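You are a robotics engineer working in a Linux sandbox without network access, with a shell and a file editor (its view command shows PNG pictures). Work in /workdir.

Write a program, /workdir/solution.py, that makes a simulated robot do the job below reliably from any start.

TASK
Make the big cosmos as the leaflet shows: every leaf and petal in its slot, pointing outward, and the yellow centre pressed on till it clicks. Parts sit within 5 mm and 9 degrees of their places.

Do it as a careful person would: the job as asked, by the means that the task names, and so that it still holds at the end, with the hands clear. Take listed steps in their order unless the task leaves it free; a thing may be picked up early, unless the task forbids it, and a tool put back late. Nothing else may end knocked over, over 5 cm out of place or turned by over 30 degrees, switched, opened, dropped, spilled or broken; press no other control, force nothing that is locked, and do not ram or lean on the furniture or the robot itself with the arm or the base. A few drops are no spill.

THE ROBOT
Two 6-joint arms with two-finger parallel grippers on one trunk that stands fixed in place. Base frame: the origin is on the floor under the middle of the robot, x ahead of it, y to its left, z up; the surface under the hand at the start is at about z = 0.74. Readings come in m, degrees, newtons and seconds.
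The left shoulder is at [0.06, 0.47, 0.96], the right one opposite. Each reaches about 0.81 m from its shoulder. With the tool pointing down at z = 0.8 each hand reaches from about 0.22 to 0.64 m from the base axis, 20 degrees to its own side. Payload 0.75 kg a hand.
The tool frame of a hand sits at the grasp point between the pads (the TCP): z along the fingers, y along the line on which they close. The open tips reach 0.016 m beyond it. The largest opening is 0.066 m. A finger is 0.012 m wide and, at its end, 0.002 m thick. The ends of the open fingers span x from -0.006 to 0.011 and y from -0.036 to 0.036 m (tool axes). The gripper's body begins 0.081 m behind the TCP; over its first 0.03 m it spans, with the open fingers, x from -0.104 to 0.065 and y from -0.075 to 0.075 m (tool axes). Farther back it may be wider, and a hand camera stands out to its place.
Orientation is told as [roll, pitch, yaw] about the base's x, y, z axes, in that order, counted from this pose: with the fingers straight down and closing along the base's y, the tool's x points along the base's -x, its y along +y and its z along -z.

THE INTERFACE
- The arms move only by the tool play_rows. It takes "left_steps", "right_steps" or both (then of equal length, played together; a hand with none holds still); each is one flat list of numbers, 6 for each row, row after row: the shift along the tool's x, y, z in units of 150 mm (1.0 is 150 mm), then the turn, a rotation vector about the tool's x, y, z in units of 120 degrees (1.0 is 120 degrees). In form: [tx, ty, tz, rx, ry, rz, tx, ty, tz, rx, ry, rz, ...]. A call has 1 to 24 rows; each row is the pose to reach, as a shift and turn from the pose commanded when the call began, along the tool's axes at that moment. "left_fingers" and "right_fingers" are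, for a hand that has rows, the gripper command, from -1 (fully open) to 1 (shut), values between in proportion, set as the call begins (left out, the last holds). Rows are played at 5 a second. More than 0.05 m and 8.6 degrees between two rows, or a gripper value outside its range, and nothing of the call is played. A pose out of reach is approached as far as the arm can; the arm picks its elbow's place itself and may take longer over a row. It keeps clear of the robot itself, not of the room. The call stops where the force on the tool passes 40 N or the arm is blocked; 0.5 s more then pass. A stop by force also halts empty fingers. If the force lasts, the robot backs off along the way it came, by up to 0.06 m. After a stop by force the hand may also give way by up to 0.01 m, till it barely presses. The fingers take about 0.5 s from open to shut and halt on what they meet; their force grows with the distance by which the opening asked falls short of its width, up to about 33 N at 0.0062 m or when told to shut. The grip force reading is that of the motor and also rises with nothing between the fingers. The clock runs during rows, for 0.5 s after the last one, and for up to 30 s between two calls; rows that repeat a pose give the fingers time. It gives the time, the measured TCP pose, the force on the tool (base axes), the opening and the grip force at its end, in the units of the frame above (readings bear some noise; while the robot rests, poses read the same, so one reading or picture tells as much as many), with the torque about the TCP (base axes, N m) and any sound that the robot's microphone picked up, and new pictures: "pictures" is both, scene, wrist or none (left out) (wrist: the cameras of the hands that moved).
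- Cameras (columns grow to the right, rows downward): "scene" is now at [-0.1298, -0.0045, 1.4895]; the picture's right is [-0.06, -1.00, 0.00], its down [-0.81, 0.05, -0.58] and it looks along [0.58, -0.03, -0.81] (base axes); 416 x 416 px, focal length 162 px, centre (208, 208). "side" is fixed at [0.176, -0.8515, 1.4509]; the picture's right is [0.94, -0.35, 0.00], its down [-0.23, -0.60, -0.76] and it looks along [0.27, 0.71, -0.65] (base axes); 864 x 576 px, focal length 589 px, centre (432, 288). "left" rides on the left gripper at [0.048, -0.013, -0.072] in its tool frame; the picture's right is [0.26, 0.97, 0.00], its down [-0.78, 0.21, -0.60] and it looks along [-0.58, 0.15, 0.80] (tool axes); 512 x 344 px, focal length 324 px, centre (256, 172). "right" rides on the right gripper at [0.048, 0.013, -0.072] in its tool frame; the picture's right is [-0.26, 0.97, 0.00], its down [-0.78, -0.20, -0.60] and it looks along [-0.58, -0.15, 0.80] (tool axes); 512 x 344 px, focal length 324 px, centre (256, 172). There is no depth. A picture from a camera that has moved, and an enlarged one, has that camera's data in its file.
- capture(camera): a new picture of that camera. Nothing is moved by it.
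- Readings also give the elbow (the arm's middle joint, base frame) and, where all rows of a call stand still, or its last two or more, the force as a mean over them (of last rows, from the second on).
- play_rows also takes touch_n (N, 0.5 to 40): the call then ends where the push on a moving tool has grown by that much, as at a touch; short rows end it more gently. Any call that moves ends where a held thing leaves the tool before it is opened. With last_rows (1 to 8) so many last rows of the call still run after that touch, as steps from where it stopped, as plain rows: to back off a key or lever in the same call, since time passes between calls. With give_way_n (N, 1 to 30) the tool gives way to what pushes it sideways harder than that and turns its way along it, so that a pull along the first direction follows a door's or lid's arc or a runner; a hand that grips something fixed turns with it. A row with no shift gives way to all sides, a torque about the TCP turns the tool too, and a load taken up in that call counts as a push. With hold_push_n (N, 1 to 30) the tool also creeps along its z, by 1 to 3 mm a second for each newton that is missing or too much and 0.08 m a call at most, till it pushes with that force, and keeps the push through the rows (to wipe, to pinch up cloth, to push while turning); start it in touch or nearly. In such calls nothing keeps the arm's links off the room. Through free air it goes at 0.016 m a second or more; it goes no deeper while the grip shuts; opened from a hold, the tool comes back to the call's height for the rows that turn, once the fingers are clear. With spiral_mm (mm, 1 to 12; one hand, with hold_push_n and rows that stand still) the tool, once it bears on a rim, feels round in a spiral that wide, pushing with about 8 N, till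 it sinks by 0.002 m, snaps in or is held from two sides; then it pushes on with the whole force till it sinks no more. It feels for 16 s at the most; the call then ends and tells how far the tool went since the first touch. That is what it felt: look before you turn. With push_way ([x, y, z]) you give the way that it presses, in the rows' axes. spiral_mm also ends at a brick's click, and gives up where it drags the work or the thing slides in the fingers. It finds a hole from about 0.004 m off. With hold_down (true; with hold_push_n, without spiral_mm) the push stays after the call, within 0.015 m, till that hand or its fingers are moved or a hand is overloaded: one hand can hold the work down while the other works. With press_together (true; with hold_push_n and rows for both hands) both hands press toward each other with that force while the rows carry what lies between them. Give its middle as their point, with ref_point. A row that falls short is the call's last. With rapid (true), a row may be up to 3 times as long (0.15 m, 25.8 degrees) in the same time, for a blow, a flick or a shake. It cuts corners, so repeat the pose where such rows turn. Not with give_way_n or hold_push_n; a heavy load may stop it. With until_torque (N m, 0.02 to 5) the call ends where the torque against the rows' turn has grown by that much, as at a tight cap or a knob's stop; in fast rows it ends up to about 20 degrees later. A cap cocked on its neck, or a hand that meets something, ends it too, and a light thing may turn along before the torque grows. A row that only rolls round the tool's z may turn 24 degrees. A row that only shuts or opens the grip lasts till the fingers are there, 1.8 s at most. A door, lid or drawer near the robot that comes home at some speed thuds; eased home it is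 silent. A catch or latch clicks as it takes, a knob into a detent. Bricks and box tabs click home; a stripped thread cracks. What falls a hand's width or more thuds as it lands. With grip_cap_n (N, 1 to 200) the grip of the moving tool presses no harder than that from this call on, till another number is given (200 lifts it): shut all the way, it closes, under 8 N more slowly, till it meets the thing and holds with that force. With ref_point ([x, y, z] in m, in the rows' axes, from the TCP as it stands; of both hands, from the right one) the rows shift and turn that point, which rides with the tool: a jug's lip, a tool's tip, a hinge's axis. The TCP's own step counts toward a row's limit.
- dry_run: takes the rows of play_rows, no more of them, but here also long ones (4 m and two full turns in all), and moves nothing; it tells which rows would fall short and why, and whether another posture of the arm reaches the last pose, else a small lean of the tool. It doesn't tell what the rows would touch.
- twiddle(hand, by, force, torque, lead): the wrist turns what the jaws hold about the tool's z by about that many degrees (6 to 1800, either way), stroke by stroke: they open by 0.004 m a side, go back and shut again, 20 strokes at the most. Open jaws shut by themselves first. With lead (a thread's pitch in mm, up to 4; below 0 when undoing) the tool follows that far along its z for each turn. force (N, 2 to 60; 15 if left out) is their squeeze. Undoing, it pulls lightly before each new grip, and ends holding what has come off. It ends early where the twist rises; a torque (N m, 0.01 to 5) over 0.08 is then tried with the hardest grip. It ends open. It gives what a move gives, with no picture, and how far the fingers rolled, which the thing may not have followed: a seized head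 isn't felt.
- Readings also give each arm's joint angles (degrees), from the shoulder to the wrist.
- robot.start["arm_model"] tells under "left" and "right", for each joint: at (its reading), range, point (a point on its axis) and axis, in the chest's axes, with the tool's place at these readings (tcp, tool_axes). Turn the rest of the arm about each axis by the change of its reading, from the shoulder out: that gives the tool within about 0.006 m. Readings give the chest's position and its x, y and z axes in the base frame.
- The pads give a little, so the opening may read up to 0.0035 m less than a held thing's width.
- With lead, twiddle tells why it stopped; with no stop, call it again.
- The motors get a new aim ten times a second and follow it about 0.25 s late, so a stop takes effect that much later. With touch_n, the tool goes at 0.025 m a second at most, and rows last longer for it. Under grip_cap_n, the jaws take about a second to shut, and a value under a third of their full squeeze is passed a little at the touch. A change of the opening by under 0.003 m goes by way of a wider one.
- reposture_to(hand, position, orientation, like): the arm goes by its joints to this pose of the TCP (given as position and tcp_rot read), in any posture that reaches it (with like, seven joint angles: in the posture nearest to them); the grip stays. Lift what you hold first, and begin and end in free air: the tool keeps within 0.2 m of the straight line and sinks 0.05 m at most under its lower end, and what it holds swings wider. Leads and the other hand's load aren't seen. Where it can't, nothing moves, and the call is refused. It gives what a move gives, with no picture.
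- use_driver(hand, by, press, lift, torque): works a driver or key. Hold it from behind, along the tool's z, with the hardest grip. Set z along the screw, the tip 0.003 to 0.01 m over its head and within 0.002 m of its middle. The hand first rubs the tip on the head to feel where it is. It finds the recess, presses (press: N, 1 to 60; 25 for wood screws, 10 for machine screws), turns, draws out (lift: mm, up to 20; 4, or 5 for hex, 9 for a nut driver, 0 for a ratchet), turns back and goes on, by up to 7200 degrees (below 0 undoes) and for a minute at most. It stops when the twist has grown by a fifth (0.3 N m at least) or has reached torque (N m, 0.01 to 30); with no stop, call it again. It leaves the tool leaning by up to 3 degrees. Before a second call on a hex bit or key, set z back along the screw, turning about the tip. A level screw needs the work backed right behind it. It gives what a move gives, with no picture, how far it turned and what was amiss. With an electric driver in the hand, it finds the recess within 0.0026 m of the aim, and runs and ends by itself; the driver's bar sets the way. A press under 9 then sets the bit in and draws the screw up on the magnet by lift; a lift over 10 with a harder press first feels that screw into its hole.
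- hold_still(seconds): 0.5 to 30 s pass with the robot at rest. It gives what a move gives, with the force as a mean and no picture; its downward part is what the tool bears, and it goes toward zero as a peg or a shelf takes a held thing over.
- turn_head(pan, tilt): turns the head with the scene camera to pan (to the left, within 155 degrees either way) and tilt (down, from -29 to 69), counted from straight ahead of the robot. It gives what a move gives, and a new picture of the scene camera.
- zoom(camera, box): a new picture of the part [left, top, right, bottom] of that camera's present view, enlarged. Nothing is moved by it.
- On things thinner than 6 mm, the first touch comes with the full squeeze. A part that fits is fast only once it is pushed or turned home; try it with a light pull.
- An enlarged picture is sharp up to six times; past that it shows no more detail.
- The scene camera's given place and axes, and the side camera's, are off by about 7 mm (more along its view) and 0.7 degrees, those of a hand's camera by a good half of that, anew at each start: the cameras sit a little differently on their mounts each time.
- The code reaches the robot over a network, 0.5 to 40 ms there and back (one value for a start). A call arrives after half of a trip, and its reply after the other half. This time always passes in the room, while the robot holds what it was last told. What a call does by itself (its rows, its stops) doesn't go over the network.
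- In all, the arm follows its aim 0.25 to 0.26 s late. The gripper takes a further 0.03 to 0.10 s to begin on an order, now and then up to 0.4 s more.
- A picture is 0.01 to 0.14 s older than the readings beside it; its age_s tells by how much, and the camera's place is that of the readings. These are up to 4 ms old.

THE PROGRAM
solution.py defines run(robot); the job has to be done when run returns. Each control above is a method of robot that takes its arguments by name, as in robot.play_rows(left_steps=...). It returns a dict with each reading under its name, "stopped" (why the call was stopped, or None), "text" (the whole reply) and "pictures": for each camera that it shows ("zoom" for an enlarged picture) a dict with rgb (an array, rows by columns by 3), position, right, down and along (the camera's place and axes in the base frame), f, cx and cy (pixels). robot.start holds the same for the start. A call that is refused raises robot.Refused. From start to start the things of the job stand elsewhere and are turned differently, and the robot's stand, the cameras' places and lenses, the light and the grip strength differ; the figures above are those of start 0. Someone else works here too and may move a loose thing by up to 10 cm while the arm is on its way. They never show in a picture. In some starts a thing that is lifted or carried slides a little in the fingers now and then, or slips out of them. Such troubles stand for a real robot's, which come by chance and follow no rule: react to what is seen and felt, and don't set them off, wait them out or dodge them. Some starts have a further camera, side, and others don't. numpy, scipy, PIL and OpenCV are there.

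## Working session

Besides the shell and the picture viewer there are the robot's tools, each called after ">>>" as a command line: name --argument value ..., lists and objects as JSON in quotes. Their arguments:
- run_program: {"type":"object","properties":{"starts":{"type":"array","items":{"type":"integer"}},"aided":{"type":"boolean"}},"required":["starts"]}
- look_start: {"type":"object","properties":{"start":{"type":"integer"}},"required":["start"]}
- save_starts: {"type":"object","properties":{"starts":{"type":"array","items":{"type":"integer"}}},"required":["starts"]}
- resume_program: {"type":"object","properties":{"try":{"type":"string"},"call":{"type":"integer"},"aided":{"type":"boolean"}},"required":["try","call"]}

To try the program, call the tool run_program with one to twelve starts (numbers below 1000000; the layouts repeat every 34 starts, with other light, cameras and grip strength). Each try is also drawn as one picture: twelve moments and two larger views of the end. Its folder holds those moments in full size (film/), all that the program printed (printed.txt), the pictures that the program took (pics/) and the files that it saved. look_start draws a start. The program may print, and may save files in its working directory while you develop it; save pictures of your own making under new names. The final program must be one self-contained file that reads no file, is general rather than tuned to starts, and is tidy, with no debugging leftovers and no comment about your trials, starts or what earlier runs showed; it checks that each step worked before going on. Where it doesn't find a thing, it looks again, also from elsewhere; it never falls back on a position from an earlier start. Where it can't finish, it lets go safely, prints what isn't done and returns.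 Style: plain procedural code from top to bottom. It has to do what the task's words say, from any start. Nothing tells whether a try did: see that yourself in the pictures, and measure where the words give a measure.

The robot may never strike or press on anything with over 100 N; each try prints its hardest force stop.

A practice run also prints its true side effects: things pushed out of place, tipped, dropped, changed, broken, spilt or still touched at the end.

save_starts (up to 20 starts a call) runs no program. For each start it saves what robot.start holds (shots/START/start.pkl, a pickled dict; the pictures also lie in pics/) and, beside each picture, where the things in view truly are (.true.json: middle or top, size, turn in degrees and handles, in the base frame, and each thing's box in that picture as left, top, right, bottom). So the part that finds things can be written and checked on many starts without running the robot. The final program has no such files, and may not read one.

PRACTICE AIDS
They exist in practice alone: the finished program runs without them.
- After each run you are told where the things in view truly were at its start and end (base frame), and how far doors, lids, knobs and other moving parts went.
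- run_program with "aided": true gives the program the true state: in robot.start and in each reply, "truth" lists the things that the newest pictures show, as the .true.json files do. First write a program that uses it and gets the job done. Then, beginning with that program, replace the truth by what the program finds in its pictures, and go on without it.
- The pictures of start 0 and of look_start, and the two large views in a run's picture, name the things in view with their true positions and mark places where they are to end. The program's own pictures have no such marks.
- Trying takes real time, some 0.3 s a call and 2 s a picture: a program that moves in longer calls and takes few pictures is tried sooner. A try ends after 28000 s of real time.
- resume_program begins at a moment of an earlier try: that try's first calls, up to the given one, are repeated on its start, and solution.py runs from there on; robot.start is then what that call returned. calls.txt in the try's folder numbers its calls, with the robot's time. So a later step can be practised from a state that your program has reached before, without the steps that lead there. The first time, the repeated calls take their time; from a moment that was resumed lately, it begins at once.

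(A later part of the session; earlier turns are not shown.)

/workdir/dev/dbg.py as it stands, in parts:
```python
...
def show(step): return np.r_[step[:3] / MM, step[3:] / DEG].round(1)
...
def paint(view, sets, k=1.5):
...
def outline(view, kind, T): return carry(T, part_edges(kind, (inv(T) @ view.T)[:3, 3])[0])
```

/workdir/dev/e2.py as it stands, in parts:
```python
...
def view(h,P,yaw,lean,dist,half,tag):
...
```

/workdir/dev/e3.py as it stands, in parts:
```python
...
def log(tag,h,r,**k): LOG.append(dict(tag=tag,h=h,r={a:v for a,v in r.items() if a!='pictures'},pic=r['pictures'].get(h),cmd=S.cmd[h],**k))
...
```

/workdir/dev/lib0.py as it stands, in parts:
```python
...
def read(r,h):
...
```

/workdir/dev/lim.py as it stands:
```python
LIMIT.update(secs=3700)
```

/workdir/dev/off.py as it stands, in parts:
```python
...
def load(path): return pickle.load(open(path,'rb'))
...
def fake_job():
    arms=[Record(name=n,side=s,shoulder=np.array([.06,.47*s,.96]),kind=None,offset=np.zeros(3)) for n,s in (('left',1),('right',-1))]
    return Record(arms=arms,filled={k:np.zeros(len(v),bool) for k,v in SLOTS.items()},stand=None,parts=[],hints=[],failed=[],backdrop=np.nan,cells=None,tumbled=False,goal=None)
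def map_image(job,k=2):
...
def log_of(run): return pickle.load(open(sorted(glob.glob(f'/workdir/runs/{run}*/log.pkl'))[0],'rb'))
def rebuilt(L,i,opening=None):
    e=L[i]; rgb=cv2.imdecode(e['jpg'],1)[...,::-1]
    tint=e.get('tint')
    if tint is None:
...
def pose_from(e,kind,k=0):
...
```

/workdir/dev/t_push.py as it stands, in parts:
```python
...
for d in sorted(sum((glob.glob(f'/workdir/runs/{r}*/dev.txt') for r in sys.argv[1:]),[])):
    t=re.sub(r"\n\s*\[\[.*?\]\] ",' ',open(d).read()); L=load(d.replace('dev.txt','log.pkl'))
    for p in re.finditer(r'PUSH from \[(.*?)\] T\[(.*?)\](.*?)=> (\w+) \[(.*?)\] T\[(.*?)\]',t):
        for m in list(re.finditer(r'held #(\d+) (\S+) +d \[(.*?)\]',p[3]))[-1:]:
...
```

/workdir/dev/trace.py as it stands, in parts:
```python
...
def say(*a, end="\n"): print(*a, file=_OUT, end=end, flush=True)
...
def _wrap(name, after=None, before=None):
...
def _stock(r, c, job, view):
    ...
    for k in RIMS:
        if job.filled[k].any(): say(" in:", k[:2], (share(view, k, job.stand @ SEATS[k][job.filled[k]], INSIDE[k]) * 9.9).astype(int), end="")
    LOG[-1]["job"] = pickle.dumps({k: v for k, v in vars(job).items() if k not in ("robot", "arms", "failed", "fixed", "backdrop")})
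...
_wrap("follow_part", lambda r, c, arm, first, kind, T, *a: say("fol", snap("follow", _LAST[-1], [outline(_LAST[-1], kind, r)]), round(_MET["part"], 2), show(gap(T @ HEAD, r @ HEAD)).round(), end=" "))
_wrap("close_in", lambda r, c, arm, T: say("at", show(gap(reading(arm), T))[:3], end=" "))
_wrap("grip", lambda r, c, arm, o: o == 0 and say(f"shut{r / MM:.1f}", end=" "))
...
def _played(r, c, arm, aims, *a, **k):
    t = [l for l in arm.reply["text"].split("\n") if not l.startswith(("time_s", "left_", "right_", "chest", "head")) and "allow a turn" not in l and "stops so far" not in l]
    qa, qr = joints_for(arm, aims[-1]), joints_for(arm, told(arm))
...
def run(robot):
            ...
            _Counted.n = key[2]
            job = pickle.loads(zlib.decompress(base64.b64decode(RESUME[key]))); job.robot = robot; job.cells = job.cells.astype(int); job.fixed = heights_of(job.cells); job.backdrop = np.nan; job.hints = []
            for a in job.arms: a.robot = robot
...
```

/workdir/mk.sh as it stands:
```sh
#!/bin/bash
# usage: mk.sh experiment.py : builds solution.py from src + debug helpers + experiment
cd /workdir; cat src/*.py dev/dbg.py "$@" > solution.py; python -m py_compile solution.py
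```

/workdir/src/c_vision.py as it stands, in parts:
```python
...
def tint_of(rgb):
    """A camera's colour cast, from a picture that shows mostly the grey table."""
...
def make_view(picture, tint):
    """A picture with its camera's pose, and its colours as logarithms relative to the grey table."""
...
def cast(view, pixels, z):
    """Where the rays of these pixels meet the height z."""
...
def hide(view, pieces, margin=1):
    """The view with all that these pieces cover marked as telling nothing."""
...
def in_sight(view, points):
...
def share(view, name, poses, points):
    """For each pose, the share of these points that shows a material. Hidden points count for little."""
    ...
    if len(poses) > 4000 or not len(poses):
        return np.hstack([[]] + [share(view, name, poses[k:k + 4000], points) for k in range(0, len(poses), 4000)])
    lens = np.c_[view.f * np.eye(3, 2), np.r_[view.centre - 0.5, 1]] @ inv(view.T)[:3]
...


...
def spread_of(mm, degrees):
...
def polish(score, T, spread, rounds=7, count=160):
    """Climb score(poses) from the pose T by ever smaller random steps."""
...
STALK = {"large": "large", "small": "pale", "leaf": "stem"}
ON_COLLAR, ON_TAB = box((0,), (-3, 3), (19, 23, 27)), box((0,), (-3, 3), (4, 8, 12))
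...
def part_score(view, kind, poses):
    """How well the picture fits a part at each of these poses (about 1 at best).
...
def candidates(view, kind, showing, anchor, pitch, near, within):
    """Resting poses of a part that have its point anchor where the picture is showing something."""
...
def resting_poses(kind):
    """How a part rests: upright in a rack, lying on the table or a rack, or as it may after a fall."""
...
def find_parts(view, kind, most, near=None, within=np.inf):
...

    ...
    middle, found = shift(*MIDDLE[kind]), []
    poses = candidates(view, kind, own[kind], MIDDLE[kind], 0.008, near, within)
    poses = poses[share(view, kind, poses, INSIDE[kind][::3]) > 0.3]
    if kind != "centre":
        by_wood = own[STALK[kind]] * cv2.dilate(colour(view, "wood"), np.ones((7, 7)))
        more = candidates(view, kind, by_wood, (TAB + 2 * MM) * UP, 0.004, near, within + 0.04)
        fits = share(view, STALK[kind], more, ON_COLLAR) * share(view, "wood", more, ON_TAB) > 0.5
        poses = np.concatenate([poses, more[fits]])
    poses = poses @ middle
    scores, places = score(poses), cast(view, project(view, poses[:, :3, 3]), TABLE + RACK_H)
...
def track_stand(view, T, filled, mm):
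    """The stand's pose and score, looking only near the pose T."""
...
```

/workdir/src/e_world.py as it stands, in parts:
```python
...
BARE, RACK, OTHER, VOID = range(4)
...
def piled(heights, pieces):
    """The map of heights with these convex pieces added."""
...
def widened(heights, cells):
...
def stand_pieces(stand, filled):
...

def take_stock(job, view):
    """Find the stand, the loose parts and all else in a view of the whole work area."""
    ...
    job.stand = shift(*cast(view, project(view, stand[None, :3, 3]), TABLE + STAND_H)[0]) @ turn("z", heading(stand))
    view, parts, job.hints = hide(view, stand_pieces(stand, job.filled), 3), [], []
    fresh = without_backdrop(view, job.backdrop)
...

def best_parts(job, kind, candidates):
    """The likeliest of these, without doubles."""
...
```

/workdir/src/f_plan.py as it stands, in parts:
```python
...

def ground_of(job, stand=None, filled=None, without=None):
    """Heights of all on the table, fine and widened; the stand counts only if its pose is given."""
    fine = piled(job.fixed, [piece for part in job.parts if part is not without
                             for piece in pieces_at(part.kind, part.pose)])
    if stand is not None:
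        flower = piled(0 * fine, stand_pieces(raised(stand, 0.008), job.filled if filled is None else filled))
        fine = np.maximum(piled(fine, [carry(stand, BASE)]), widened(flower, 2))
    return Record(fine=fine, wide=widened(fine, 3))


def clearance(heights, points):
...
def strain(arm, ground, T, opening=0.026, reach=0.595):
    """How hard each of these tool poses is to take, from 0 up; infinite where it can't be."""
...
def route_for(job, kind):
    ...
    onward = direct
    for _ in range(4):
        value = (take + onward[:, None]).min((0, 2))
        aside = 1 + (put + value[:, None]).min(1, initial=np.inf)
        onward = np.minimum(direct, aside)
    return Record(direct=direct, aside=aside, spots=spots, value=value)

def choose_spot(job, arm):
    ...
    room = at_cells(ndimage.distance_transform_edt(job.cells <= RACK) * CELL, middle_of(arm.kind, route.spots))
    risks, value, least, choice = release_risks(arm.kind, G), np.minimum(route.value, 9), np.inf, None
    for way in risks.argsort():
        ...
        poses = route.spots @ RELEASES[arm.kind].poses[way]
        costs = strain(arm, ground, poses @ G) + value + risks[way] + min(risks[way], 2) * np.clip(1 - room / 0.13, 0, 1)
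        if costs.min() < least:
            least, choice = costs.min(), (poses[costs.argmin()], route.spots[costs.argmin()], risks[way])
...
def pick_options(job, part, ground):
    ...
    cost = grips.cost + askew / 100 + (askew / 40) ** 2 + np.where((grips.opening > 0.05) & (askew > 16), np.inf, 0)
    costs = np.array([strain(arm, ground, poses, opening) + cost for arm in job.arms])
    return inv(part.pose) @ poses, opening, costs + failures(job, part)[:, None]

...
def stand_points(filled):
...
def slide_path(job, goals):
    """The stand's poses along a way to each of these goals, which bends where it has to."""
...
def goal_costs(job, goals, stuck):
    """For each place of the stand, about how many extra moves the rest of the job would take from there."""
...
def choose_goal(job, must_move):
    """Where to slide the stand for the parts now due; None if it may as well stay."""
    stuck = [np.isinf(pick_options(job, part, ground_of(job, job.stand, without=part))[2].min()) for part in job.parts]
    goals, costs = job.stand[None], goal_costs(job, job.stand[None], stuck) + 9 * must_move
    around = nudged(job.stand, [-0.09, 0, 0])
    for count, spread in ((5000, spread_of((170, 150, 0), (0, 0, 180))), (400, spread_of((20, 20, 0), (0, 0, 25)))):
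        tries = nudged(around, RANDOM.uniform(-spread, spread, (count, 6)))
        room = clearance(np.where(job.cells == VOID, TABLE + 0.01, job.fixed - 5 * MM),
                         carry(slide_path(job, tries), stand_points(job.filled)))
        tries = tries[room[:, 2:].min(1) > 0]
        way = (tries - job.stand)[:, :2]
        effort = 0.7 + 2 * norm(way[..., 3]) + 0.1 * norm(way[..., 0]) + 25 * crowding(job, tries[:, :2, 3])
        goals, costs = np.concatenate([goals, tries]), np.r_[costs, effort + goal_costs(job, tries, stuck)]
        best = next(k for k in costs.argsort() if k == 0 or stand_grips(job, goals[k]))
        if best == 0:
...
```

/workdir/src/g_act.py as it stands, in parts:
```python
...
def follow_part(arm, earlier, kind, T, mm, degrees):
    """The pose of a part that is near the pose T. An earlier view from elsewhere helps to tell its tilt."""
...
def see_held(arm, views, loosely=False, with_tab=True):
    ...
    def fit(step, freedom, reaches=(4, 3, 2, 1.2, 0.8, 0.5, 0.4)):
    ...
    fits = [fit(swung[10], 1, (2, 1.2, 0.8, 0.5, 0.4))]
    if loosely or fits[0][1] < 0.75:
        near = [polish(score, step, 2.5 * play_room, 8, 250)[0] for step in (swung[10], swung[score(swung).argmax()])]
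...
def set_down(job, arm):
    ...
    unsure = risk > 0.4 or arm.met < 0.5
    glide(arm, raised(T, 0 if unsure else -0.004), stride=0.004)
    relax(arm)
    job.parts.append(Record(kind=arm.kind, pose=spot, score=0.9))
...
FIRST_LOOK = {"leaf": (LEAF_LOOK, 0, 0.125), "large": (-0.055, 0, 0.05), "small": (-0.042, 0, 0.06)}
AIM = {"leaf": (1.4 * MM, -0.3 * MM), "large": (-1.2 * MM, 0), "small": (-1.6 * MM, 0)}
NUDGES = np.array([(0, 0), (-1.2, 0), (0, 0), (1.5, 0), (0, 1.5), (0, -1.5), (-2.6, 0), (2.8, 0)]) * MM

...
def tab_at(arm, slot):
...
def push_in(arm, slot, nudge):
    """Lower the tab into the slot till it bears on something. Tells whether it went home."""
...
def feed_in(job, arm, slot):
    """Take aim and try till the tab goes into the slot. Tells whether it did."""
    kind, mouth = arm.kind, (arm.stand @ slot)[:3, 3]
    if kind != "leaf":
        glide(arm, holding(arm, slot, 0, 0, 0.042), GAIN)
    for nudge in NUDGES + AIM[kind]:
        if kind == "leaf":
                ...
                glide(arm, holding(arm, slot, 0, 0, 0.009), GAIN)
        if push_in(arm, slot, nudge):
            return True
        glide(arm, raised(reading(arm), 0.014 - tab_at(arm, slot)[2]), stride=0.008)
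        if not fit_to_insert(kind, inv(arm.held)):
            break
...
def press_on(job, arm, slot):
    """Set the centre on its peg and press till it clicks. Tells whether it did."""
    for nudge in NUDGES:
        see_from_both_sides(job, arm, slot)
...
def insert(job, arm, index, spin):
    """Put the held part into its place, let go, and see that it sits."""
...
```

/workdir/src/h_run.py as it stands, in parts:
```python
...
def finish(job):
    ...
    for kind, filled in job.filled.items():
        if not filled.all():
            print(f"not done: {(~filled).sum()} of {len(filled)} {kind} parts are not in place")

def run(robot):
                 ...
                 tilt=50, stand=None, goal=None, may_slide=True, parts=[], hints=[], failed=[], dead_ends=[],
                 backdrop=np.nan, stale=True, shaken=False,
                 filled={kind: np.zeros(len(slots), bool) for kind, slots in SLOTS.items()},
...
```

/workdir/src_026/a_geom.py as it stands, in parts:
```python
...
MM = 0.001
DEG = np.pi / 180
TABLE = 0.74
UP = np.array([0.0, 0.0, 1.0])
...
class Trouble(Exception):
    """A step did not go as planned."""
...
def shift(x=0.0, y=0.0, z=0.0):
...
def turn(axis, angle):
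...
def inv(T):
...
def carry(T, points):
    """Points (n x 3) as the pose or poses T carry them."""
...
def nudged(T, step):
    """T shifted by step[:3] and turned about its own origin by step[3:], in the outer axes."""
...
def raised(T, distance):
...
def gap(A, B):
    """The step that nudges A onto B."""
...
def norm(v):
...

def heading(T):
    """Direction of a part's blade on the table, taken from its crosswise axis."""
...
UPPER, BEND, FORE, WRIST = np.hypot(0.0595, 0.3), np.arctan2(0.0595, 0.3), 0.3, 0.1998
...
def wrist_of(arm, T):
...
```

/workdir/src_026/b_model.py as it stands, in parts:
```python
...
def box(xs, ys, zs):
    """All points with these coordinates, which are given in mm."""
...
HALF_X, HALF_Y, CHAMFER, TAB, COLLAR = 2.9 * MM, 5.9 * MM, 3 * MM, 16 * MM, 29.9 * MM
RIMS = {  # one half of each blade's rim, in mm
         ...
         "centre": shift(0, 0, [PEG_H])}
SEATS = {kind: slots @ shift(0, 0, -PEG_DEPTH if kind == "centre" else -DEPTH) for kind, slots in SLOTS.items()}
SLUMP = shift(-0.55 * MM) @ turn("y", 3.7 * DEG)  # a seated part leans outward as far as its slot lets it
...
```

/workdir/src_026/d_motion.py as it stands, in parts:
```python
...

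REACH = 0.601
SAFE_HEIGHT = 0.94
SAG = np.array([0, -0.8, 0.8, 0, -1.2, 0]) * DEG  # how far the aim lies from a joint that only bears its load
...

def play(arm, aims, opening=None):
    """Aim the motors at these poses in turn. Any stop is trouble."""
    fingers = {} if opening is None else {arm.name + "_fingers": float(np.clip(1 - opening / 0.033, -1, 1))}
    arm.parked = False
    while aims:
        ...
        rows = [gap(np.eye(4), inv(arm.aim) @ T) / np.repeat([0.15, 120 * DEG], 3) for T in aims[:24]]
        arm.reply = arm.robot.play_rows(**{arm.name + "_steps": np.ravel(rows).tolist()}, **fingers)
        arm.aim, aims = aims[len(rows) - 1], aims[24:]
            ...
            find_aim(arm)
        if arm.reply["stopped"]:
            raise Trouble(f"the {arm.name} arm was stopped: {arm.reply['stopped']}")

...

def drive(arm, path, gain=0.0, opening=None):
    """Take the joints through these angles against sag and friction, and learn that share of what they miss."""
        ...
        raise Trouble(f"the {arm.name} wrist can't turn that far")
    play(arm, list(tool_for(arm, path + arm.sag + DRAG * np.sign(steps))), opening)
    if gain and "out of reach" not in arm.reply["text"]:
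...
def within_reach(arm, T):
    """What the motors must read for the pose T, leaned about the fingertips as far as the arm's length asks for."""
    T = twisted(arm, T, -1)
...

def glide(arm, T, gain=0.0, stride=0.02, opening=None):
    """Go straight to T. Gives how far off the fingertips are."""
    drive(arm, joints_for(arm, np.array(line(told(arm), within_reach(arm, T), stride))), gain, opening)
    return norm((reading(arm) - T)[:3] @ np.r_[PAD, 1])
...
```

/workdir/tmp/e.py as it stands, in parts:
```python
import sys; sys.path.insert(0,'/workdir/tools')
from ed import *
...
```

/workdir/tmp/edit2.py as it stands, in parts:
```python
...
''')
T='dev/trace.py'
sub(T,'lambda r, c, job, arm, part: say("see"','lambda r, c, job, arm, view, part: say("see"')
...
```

```bash
cd /workdir; cp -r src src_027; cat tools/ed.py; cat > tmp/e1.py <<'E'
import sys; sys.path.insert(0,'/workdir/tools')
from ed import *
A,B,C,D,E,F,G,H=[f'/workdir/src/{n}.py' for n in 'a_geom b_model c_vision d_motion e_world f_plan g_act h_run'.split()]
sub(A,'''def heading(T):''','''def in_batches(function, items, size):
    """function(items), worked out a batch at a time to spare memory."""
    return np.hstack([[]] + [function(items[k:k + size]) for k in range(0, len(items), size)])


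def heading(T):''')
sub(C,'''        return np.hstack([[]] + [share(view, name, poses[k:k + 4000], points) for k in range(0, len(poses), 4000)])''',
'''        return in_batches(lambda some: share(view, name, some, points), poses, 4000)''')
redef(C,'candidates','''def candidates(view, kind, showing, anchor, pitch, near, within, fits):
    """Resting poses of a part that have its point anchor where the picture is showing something, and that fit."""
    pixels = np.argwhere((showing * view.clear)[::2, ::2] > 0.6)[:, ::-1] * 2 + 0.5
    spins, found = turn("z", np.arange(0, 360, 360 if kind == "centre" else 15) * DEG), []
    for rest in resting_poses(kind):
        x, y, z = carry(rest, anchor[None])[0]
        places = np.unique(np.round(cast(view, pixels, z)[:, :2] / pitch), axis=0) * pitch
        keep = (places[:, 0] > 0.2) & (places[:, 0] < 0.8) & (abs(places[:, 1]) < 0.72)
        places = places[keep if near is None else norm(places - near[:2]) < within]
        poses = (shift(places[:, :1], places[:, 1:]) @ spins @ shift(-x, -y) @ rest).reshape(-1, 4, 4)
        found.append(poses[fits(poses)])
    return np.concatenate(found)
''')
sub(C,'''    poses = candidates(view, kind, own[kind], MIDDLE[kind], 0.008, near, within)
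    poses = poses[share(view, kind, poses, INSIDE[kind][::3]) > 0.3]
''','''    poses = candidates(view, kind, own[kind], MIDDLE[kind], 0.008, near, within,
                       lambda T: share(view, kind, T, INSIDE[kind][::3]) > 0.3)
''')
sub(C,'''        more = candidates(view, kind, by_wood, (TAB + 2 * MM) * UP, 0.004, near, within + 0.04)
        fits = share(view, STALK[kind], more, ON_COLLAR) * share(view, "wood", more, ON_TAB) > 0.5
        poses = np.concatenate([poses, more[fits]])
''','''        more = candidates(view, kind, by_wood, (TAB + 2 * MM) * UP, 0.004, near, within + 0.04,
                          lambda T: share(view, STALK[kind], T, ON_COLLAR) * share(view, "wood", T, ON_TAB) > 0.5)
        poses = np.concatenate([poses, more])
''')
sub(F,'''        room = clearance(np.where(job.cells == VOID, TABLE + 0.01, job.fixed - 5 * MM),
                         carry(slide_path(job, tries), stand_points(job.filled)))
        tries = tries[room[:, 2:].min(1) > 0]
''','''        tries = tries[in_batches(room_for, tries, 300) > 0]
''')
sub(F,'''        goals, costs = np.concatenate([goals, tries]), np.r_[costs, effort + goal_costs(job, tries, stuck)]
''','''        goals = np.concatenate([goals, tries])
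        costs = np.r_[costs, effort + in_batches(lambda some: goal_costs(job, some, stuck), tries, 300)]
''')
sub(F,'''it may as well stay."""
''','''it may as well stay."""
    def room_for(goals):
        return clearance(np.where(job.cells == VOID, TABLE + 0.01, job.fixed - 5 * MM),
                         carry(slide_path(job, goals)[:, 2:], stand_points(job.filled))).min(1)

''')
# roof
redef(F,'ground_of','''def ground_of(job, stand=None, filled=None, without=None):
    """Heights of all on the table, fine and widened, and of the flower. The stand counts only if its pose is given."""
    fine = piled(job.fixed, [piece for part in job.parts if part is not without
                             for piece in pieces_at(part.kind, part.pose)])
    flower = 0 * fine
    if stand is not None:
        flower = piled(flower, stand_pieces(raised(stand, 0.008), job.filled if filled is None else filled))
        fine = np.maximum(piled(fine, [carry(stand, BASE)]), widened(flower, 2))
    return Record(fine=fine, wide=widened(fine, 3), flower=flower)
''')
sub(F,'''    costs = np.array([strain(arm, ground, poses, opening) + cost for arm in job.arms])
''','''    if clearance(ground.flower, carry(part.pose, BODY[part.kind])) < 0:  # lifting it would pull out what is above
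        cost += np.inf
    costs = np.array([strain(arm, ground, poses, opening) + cost for arm in job.arms])
''')
sub(F,'''        costs = strain(arm, ground, poses @ G) + value + risks[way] + min(risks[way], 2) * np.clip(1 - room / 0.13, 0, 1)
''','''        costs = strain(arm, ground, poses @ G) + value + risks[way] + min(risks[way], 2) * tight
        costs[clearance(widened(ground.flower, 2), carry(poses, BODY[arm.kind])) < 0] = np.inf
''')
sub(F,'''    risks, value, least, choice =''','''    tight = np.clip(1 - room / 0.13, 0, 1)
    risks, value, least, choice =''')
# reach
sub(D,'REACH = 0.601\n','REACH, LOWEST_LIFT = 0.597, 68 * DEG\n')
sub(D,'''    for _ in range(4):
        wrist = wrist_of(arm, T)
        axis = np.cross(T[:3, 2], wrist / norm(wrist))
        excess = max(norm(wrist) - REACH, 0)
''','''    for _ in range(5):
        wrist = wrist_of(arm, T)
        axis = np.cross(T[:3, 2], wrist / norm(wrist))
        bend = max(np.arctan2(norm(wrist[:2]), wrist[2]) - BEND - LOWEST_LIFT, 0)
        excess = np.clip(norm(wrist) - min(REACH, (UPPER + FORE) * np.cos(bend)), 0, 0.012)
''')
sub(D,"as far as the arm's length asks for","as far as the arm's reach asks for")
# touch
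sub(D,'''def play(arm, aims, opening=None):
    """Aim the motors at these poses in turn. Any stop is trouble."""
    fingers = {} if opening is None else {arm.name + "_fingers": float(np.clip(1 - opening / 0.033, -1, 1))}
''','''def play(arm, aims, opening=None, **touch):
    """Aim the motors at these poses in turn. Any stop is trouble, unless a touch is asked for."""
    fingers = {} if opening is None else {arm.name + "_fingers": float(np.clip(1 - opening / 0.033, -1, 1))}
''')
sub(D,'.tolist()}, **fingers)','.tolist()}, **fingers, **touch)')
sub(D,'''        if arm.reply["stopped"]:
            raise''','''        if arm.reply["stopped"] and not touch:
            raise''')
sub(D,'def drive(arm, path, gain=0.0, opening=None):','def drive(arm, path, gain=0.0, opening=None, **touch):')
sub(D,'np.sign(steps))), opening)','np.sign(steps))), opening, **touch)')
sub(D,'def glide(arm, T, gain=0.0, stride=0.02, opening=None):','def glide(arm, T, gain=0.0, stride=0.02, opening=None, **touch):')
sub(D,'stride))), gain, opening)','stride))), gain, opening, **touch)')
sub(G,'-0.004), stride=0.004)\n    relax','-0.004), stride=0.003, touch_n=20)\n    relax')
# held
sub(G,'if loosely or fits[0][1] < 0.75:','if loosely or fits[0][1] < (0.75 if with_tab or kind == "leaf" else 0.5):')
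sub(G,'''"large": (-1.2 * MM, 0), "small": (-1.6 * MM, 0)}
NUDGES = np.array([(0, 0), (-1.2, 0), (0, 0), (1.5, 0),''','''"large": (-0.8 * MM, 0), "small": (-1.5 * MM, 0)}
NUDGES = np.array([(0, 0), (0, 0), (-1.3, 0), (1.5, 0),''')
sub(G,'''    kind, mouth = arm.kind, (arm.stand @ slot)[:3, 3]
''','''    kind, mouth, aim = arm.kind, (arm.stand @ slot)[:3, 3], AIM[arm.kind]
''')
sub(G,'for nudge in NUDGES + AIM[kind]:','for nudge in NUDGES:')
sub(G,'''        if push_in(arm, slot, nudge):
            return True
        glide(arm, raised(reading(arm), 0.014 - tab_at(arm, slot)[2]), stride=0.008)
''','''        if push_in(arm, slot, aim + nudge):
            return True
        tab, eye = tab_at(arm, slot), (inv(arm.stand @ slot) @ reading(arm) @ arm.mount)[:3, 3]
        if kind != "leaf" and abs(tab[2]) < 0.007:  # resting on the disc, it shows the error along the line of sight
            aim = tab[2] * eye[:2] / max(eye[2], norm(eye[:2])) - [0.5 * MM, 0]
        glide(arm, raised(reading(arm), 0.014 - tab[2]), stride=0.008)
''')
E
python tmp/e1.py && python dev/t_mem.py
```

```text
def sub(path, old, new, cnt=1):
    path='/workdir/'+path; s=open(path).read(); assert s.count(old)>=1,(path,old)
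    assert cnt!=1 or s.count(old)==1,('many',path,old)
    open(path,'w').write(s.replace(old,new))
def redef(path, name, new):
    """replace top-level function name by new text"""
    import re
    path='/workdir/'+path; s=open(path).read(); a=s.index('\ndef '+name+'(')+1
    m=re.search(r'\n\n\n|\Z',s[a:]); b=a+m.start()
    tail=s[b:] if s[b:].strip() else '\n'
    open(path,'w').write((s[:a]+new.strip('\n')+tail) if new.strip() else s[:a].rstrip('\n')+tail)Traceback (most recent call last):
  File "/workdir/tmp/e1.py", line 4, in <module>
    sub(A,'''def heading(T):''','''def in_batches(function, items, size):
    ~~~^^^^^^^^^^^^^^^^^^^^^^^^^^^^^^^^^^^^^^^^^^^^^^^^^^^^^^^^^^^^^^^^^^
        """function(items), worked out a batch at a time to spare memory."""
        ^^^^^^^^^^^^^^^^^^^^^^^^^^^^^^^^^^^^^^^^^^^^^^^^^^^^^^^^^^^^^^^^^^^^
    ...<2 lines>...
    
    
    def heading(T):''')
    ^^^^^^^^^^^^^^^^^^^
  File "/workdir/tools/ed.py", line 2, in sub
    path='/workdir/'+path; s=open(path).read(); assert s.count(old)>=1,(path,old)
                             ~~~~^^^^^^
FileNotFoundError: [Errno 2] No such file or directory: '/workdir//workdir/src/a_geom.py'
```

```bash
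cd /workdir; sed -i "s#f'/workdir/src/#f'src/#" tmp/e1.py; python tmp/e1.py && python dev/t_mem.py
```

```text
base 90
mosaic 54 MB 0.2s rss 146
find leaf 90 MB 4.1s rss 186
find large 121 MB 6.6s rss 213
find small 202 MB 8.4s rss 301
find centre 53 MB 0.3s rss 301
find_stand 62 MB 0.9s rss 301
stock 244 MB 32.9s rss 375
goal leaf 78 MB 9.1s rss 375
route 95 MB 1.1s rss 375
goal large 95 MB 12.6s rss 375
route 93 MB 1.1s rss 375
goal large 118 MB 4.0s rss 375
route 108 MB 1.6s rss 375
```

```bash
cd /workdir; cat > tmp/e2.py <<'E'
import sys; sys.path.insert(0,'/workdir/tools')
from ed import *
A,B,C,D,E,F,G,H=[f'src/{n}.py' for n in 'a_geom b_model c_vision d_motion e_world f_plan g_act h_run'.split()]
E
cp tmp/e2.py tools/hd.py; cat >> tmp/e2.py <<'E'
sub(C,'''        found.append(poses[fits(poses)])
''','''        poses = poses[fits(poses)]
        found.append(poses[part_score(view, kind, poses) > 0.25])
''')
E
python tmp/e2.py; python dev/t_mem.py 2>&1 | head -7
cat > dev/t_fol.py <<'E'
exec(open('/workdir/dev/off.py').read())
import re,time
# follow views: disturb the prior and see whether the part is found again
def follow(view,earlier,kind,T,mm,deg):
    global look
    look=lambda arm: view
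    try: return follow_part(None,earlier,kind,T,mm,deg)
    except Trouble: return None
_f=fit_part; MET=[]
def fit_part(*a,**k): r=_f(*a,**k); MET.append(r[1]); return r
ims=[]
for run,see,fol,kind in (('027_start13',70,71,'large'),('027_start13',74,75,'large'),('027_start3',211,212,'small'),('027_start3',214,215,'small'),('027_start3',214,216,'small')):
    L=log_of(run); first,view=rebuilt(L,see),rebuilt(L,fol); T=pose_from(L[see],kind); MET.clear(); t=time.time()
    R=follow(view,first,kind,T,6,3); print(run,fol,np.array(MET)*10,None if R is None else show(gap(T@HEAD,R@HEAD)),round(time.time()-t,1))
    ims.append(paint(view,[outline(view,kind,T)]+([] if R is None else [outline(view,kind,R)]),1))
mont(ims,'/workdir/tmp/a.png',3,512)
E
python dev/t_fol.py
```

```text
base 90
mosaic 54 MB 0.3s rss 146
find leaf 69 MB 5.6s rss 164
find large 74 MB 7.8s rss 168
find small 85 MB 9.7s rss 183
find centre 53 MB 0.3s rss 183
find_stand 62 MB 1.0s rss 183
027_start13 71 [3.2 3.7 5.8 2.5] [-12.9   3.2  -8.4   2.7  -5.9   7.6] 0.6
027_start13 75 [2.5 4.1 4.9 5.6] [-0.5  0.7 -6.3 12.3 13.  -1.6] 0.5
027_start3 212 [3.2 4.8 4.5 4.6] [  2.3   8.1   1.2 -10.4   9.3  -4.3] 0.5
027_start3 215 [3.8 6.5 6.9 2.9] [-6.6 12.5  1.3  0.1 -0.2 -0.5] 0.6
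027_start3 216 [4.6 5.  3.1 3.5] [-4.8 11.2  3.  -0.1 -1.6 -2.8] 0.5
```

View /workdir/tmp/a.png

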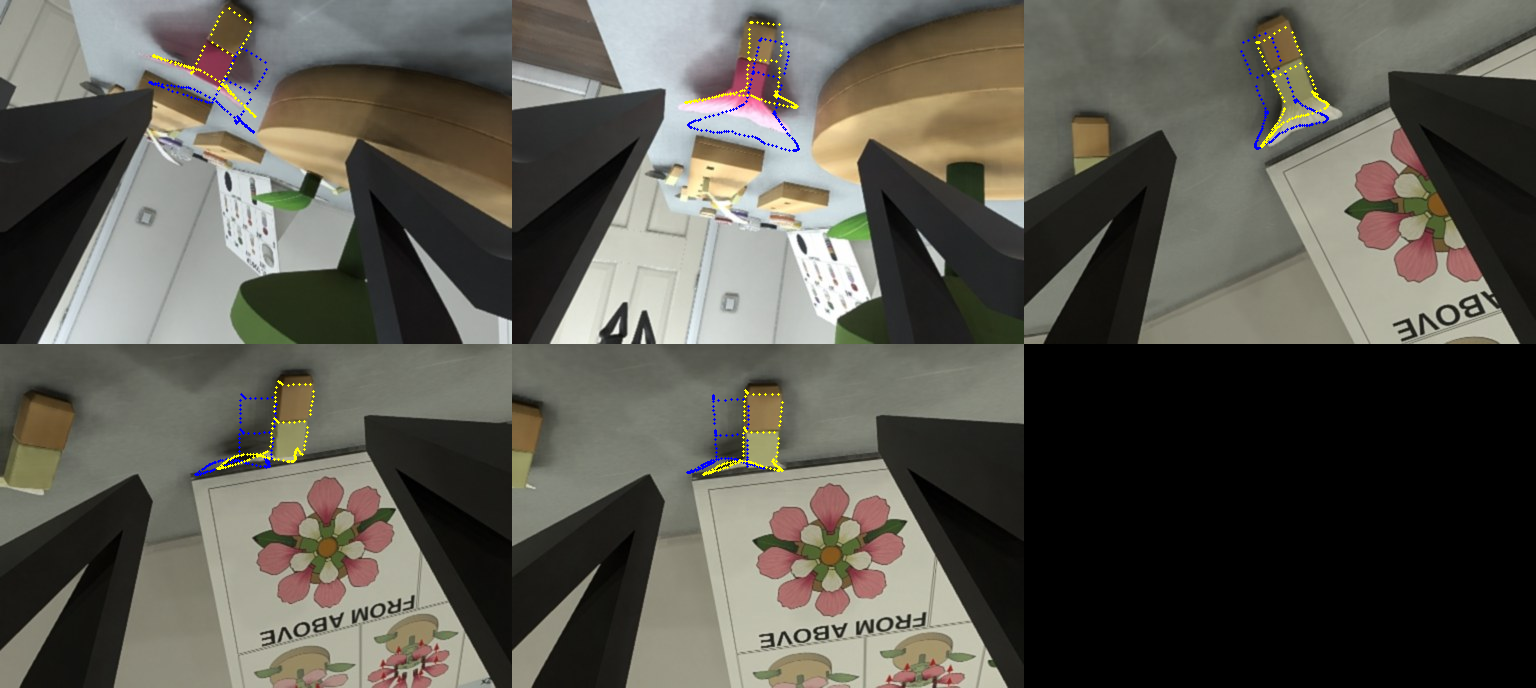

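```bash
cd /workdir; cat > dev/t_fol2.py <<'E'
exec(open('/workdir/dev/off.py').read())
import re,time
old=follow_part
exec(open('/workdir/tmp/newfol.py').read())
def follow(f,view,earlier,kind,T,mm,deg):
    global look
    look=lambda arm: view
    try: return f(None,earlier,kind,T,mm,deg)
    except Trouble: return None
res={'old':[],'new':[]}; ims=[]
for d in sorted(glob.glob('/workdir/runs/027*/log.pkl')):
    t=re.sub(r"\n\s*\[\[.*?\]\] ",' ',open(d.replace('log.pkl','dev.txt')).read()); L=load(d)
    for m in re.finditer(r'TAKE \w+ (leaf|large|small) .*? grip\d+ (\S+?)\[.*?see #(\d+) [^#]*?(?:fol|!!)[^#]*?#(\d+)',t):
        kind,see,fol=m[1],int(m[3]),int(m[4])
        if abs(int(m[2].rstrip('f')))<40 and fol%4: continue
        first,view=rebuilt(L,see),rebuilt(L,fol); T=pose_from(L[see],kind); out=[]
        for name,f in (('old',old),('new',follow_part)):
            R=follow(f,view,first,kind,T,6,3); met=0 if R is None else fit_part([view],kind,R,spread_of(1,1),(.6,),T[2,2]<.985)[1]
            res[name].append(met); out.append((met,R))
        if abs(out[0][0]-out[1][0])>.1 or out[1][0]<.6:
            print(d.split('/')[-2],fol,kind,m[2],[(round(a,2),None if R is None else show(gap(T@HEAD,R@HEAD)).round()) for a,R in out],flush=True)
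            ims.append(paint(view,[outline(view,kind,R) for _,R in out[1:] if R is not None],1))
for k,v in res.items(): print(k,len(v),np.mean(v).round(3),np.sort(v)[:12]*10)
mont(ims[:12],'/workdir/tmp/a.png',4,400)
E
cat > tmp/newfol.py <<'E'
def follow_part(arm, earlier, kind, T, mm, degrees):
    """The pose of a part that is near the pose T. An earlier view from elsewhere helps to tell its tilt."""
    def score(poses):
        return part_score(view, kind, poses @ inv(pivot)) + 0.5 * part_score(earlier, kind, poses @ inv(pivot))

    def fit(start):
        found, met = fit_part([view], kind, start, spread_of(mm, degrees), (4, 3, 2, 1.2, 0.8, 0.6), T[2, 2] < 0.985)
        return found, met, met + 0.5 * score(found[None] @ pivot)[0]

    view, pivot = look(arm), shift(*MIDDLE[kind])
    turns = (0,) if kind == "centre" else (0.5, 2, 3) if mm > 4 else (0.5,)
    fits = [fit(T)] + [fit(polish(score, T @ pivot, spread_of(mm, k * degrees), 10, 250)[0] @ inv(pivot)) for k in turns]
    if max(met for _, met, _ in fits) < 0.8:
        steps = mm * box(*[np.linspace(-3, 3, 13)] * 3)
        scores = part_score(view, kind, nudged(T, steps)) - 5 * norm(steps)
        fits += [fit(nudged(T, step)) for step in steps[np.argsort(-scores)[:8]]]
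    T, met, _ = max(fits, key=lambda fit: fit[2])
    if met < 0.45:
        raise Trouble(f"the {kind} part was lost from sight")
    return T
E
time python dev/t_fol2.py
```

```text
027_start13 12 leaf 12f [(0.91, array([-8., -2., -8., -2., -2.,  0.])), (0.78, array([-8., -2., -7., -1., -1.,  0.]))]
027_start13 71 large -78 [(0.49, array([-11.,  -1., -11.,   4.,  -2.,   8.])), (0.6, array([-12.,  -0., -10.,   1.,  -0.,  -1.]))]
027_start3 212 small -78 [(0.47, array([  2.,   8.,   1., -10.,   9.,  -4.])), (0.93, array([-2.,  8.,  3., -1., -1., -0.]))]
027_start3 215 small -95 [(0, None), (0.7, array([-7., 12.,  1.,  0., -0., -0.]))]
old 70 0.833 [0.  4.7 4.9 6.4 7.3 7.4 7.5 7.6 7.7 7.7 7.8 7.9]
new 70 0.849 [6.  6.6 7.  7.5 7.5 7.6 7.6 7.6 7.7 7.8 7.8 7.8]
real	1m24.083s
user	1m25.191s
sys	0m17.454s
```

```bash
cd /workdir; cp tools/hd.py tmp/e3.py; cat >> tmp/e3.py <<'E'
t=open('/workdir/tmp/newfol.py').read().replace('''    fits = [fit(T)] + [fit(polish(score, T @ pivot, spread_of(mm, k * degrees), 10, 250)[0] @ inv(pivot)) for k in turns]
''','''    starts = [polish(score, T @ pivot, spread_of(mm, k * degrees), 10, 250)[0] @ inv(pivot) for k in turns]
    fits = [fit(start) for start in (T, *starts)]
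''')
redef(G,'follow_part',t)
E
python tmp/e3.py; cat > dev/t_slots.py <<'E'
exec(open('/workdir/dev/off.py').read())
vals={k:[] for k in RIMS}; emp={k:[] for k in RIMS}
for d in sorted(glob.glob('/workdir/runs/02[67]*/log.pkl')):
    L=load(d)
    for i,e in enumerate(L):
        if e['tag']!='survey': continue
        job=Record(**pickle.loads(e['job'])); view=rebuilt(L,i); kinds=list(SLOTS)
        view=make_view(dict(rgb=view.rgb,right=view.T[:3,0],down=view.T[:3,1],along=view.T[:3,2],position=view.T[:3,3],f=view.f,cx=view.centre[0],cy=view.centre[1]),tint_of(view.rgb[:,416+208:1248]))
        stand=track_stand(view,job.stand,job.filled,2)[0]
        for k,kind in enumerate(kinds[:3]):
            later={o:job.filled[o]&(kinds.index(o)>k) for o in kinds}
            bare=hide(view,stand_pieces(stand,later) if kind=='leaf' else [carry(stand,BOSS),carry(stand,PEG)]+seated_pieces(stand,later),1)
            seats=stand@SEATS[kind]@SLUMP
            seen=in_sight(bare,carry(seats,INSIDE[kind])).mean(1); sh=share(bare,kind,seats,INSIDE[kind])
            for j in range(len(seats)):
                if seen[j]>.4: (vals if job.filled[kind][j] else emp)[kind].append((round(sh[j],2),round(seen[j],2),d.split('/')[-2],i,j,any(f.any() for f in later.values())))
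for k in RIMS:
    print(k,len(vals[k]),[tuple(map(str,v)) for v in sorted(vals[k])[:6]]); print('   empty',np.percentile([v[0] for v in emp[k]],[50,75,90,97])*10)
E
python dev/t_slots.py | tr -d "'"
```

```text
Traceback (most recent call last):
ValueError: not enough values to unpack (expected 2, got 0)

During handling of the above exception, another exception occurred:

Traceback (most recent call last):
  File "/workdir/dev/t_slots.py", line 7, in <module>
    job=Record(**pickle.loads(e['job'])); view=rebuilt(L,i); kinds=list(SLOTS)
                                               ~~~~~~~^^^^^
  File "<string>", line 27, in rebuilt
  File "/workdir/src/a_geom.py", line 38, in inv
    return np.linalg.inv(T)
           ~~~~~~~~~~~~~^^^
numpy.linalg.LinAlgError: 0-dimensional array given. Array must be at least two-dimensional
```

```bash
cd /workdir; sed -i "s/    tint=e.get('tint')/    tint=e.get('tint') if e['tool'] is not None else tint_of(rgb[:,624:1248])/" dev/off.py; python dev/t_slots.py | tr -d "'"
```

```text
large 714 [(0.45, 0.65, 026_start8, 226, 2, True), (0.45, 0.83, 026_start8, 226, 5, True), (0.45, 0.9, 026_start8, 275, 6, True), (0.46, 1.0, 026_start8, 175, 0, False), (0.47, 0.9, 026_start8, 257, 6, True), (0.47, 1.0, 026_start8, 175, 7, False)]
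   empty [0.  0.  2.3 3.6]
small 268 [(0.65, 1.0, 026_start9, 290, 4, False), (0.66, 1.0, 026_start1, 245, 3, True), (0.66, 1.0, 026_start9, 293, 3, False), (0.67, 1.0, 027_start11, 287, 3, False), (0.67, 1.0, 027_start13, 287, 1, True), (0.67, 1.0, 027_start15, 264, 0, False)]
   empty [0.  0.1 2.8 5.2]
leaf 166 [(0.52, 0.5, 027_start15, 278, 1, True), (0.52, 0.56, 027_start15, 267, 1, True), (0.67, 0.64, 026_start10, 146, 1, True), (0.69, 0.42, 026_start10, 303, 0, True), (0.69, 0.44, 026_start8, 172, 0, True), (0.7, 0.5, 026_start1, 57, 0, False)]
   empty [0. 0. 0. 0.]
```

```bash
cd /workdir; cp tools/hd.py tmp/e4.py; cat >> tmp/e4.py <<'E'
sub(E,'''def take_stock(job, view):''','''def check_slots(job, view, stand):
    """Note the parts that plainly no longer show in their slots. Only the topmost can be put in again."""
    for k, kind in enumerate(ORDER[:-1]):
        later = {other: filled & (other in ORDER[k + 1:]) for other, filled in job.filled.items()}
        bare = hide(view, (stand_pieces if kind == "leaf" else seated_pieces)(stand, later))
        seats = stand @ SEATS[kind] @ SLUMP
        shown = np.max([share(bare, name, seats, INSIDE[kind]) for name in ORDER[k:]], 0)
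        job.lost[kind] = (shown < 0.2) & (in_sight(bare, carry(seats, INSIDE[kind])).mean(1) > 0.4) & job.filled[kind]
        if not any(filled.any() for filled in later.values()):
            job.filled[kind] &= ~job.lost[kind]


def take_stock(job, view):''')
sub(E,'''    view, parts, job.hints = hide(''','''    check_slots(job, view, stand)
    view, parts, job.hints = hide(''')
sub(B,'''SEATS = {kind: slots''','''ORDER = list(SLOTS)
SEATS = {kind: slots''')
sub(H,'''        if not filled.all():
            print(f"not done: {(~filled).sum()} of {len(filled)} {kind} parts are not in place")''','''        if missing := (~filled | job.lost.get(kind, False)).sum():
            print(f"not done: {missing} of {len(filled)} {kind} parts are not in place")''')
sub(H,'backdrop=np.nan, stale=True, shaken=False,','lost={}, backdrop=np.nan, stale=True, shaken=False,')
sub('dev/off.py','hints=[],failed=[]','hints=[],lost={},failed=[]')
sub('dev/trace.py','''_wrap("close_in", lambda r, c, arm, T: say("at", show(gap(reading(arm), T))[:3], end=" "))''','''_close = close_in
def close_in(arm, T):
    try: _close(arm, T)
    finally: say("at", show(gap(reading(arm) @ shift(*PAD), T @ shift(*PAD)))[:3], end=" ")''')
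sub('dev/trace.py','''job.backdrop = np.nan; job.hints = []''','''job.backdrop = np.nan; job.hints = []; job.lost = {}''')
sub('dev/trace.py','''        if job.filled[k].any(): say(" in:", k[:2], (share(view, k, job.stand @ SEATS[k][job.filled[k]], INSIDE[k]) * 9.9).astype(int), end="")''','''        if job.lost[k].any(): say(" !! LOST", k, job.lost[k], end="")''')
sub('dev/trace.py','''"stops so far" not in l]''','''"stops so far" not in l and "is played at" not in l]''')
E
python tmp/e4.py; python tools/ex.py 027_start15 64 67 600; python tools/sl.py 027_start15 65,66,67,261,262,263 3 520; sed -n 1,3p runs/027_start15/printed.txt
```

```text
[679s/412] TAKE left large [464 56] up[-44 0 89] grip8 -34[-1.5 0 20] askew0 cost1.15 w0.574 see #64 [0.99] [3 -8 -1 0 -1 1] fol #65 0.94 [1 4 -3 1 0 1] fol #66 0.93 [0 0 0 0 0 0] 
 !! something is in the left hand's way [0.99] {'stand': 0.98, 'part': 0.93, 'track': 2.62} #67
something is in the left hand's way
something is in the right hand's way
```

View /workdir/tmp/a.png

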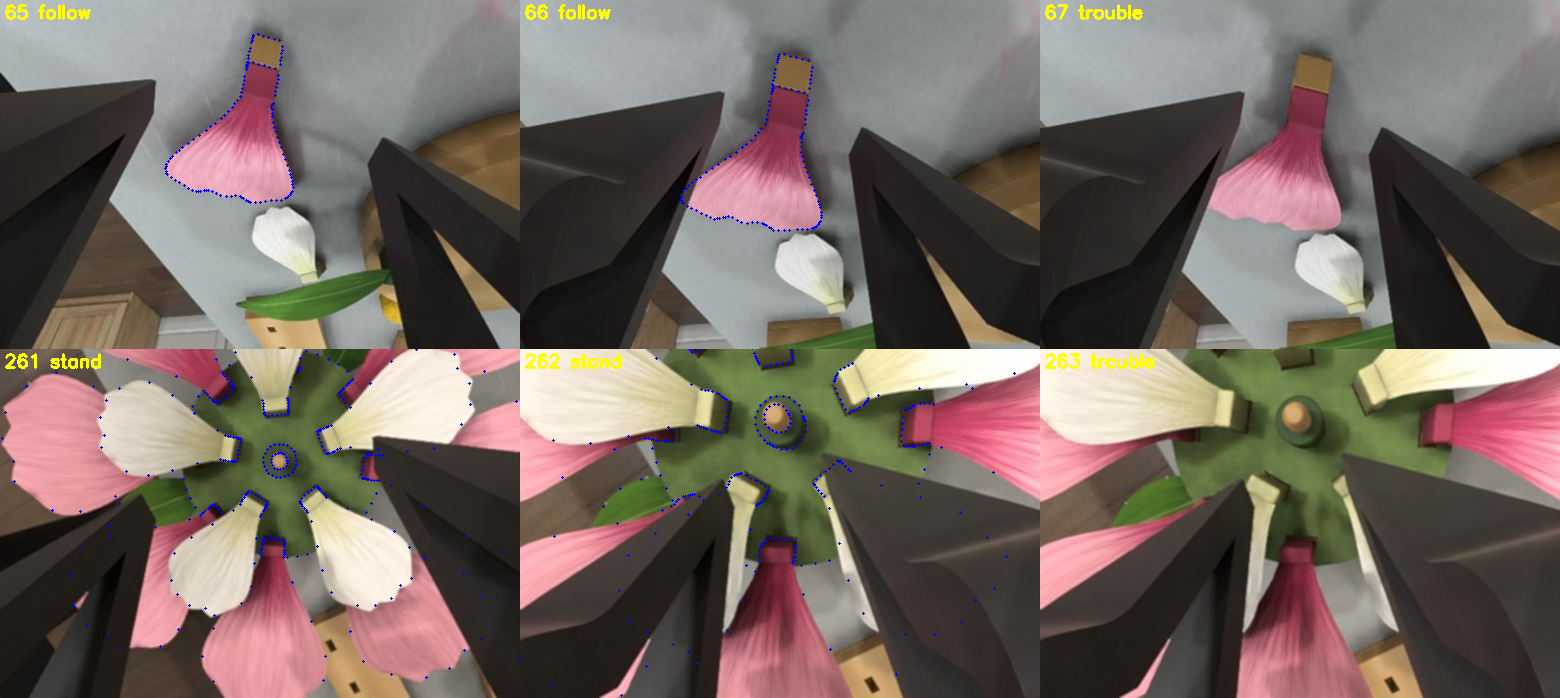

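```bash
cd /workdir; echo 'LIMIT.update(secs=5500)' > dev/lim.py; ./mk.sh dev/trace.py dev/lim.py; awk 'length>120' src/*.py; cp -r src src_028
```

```text
(no output)
```

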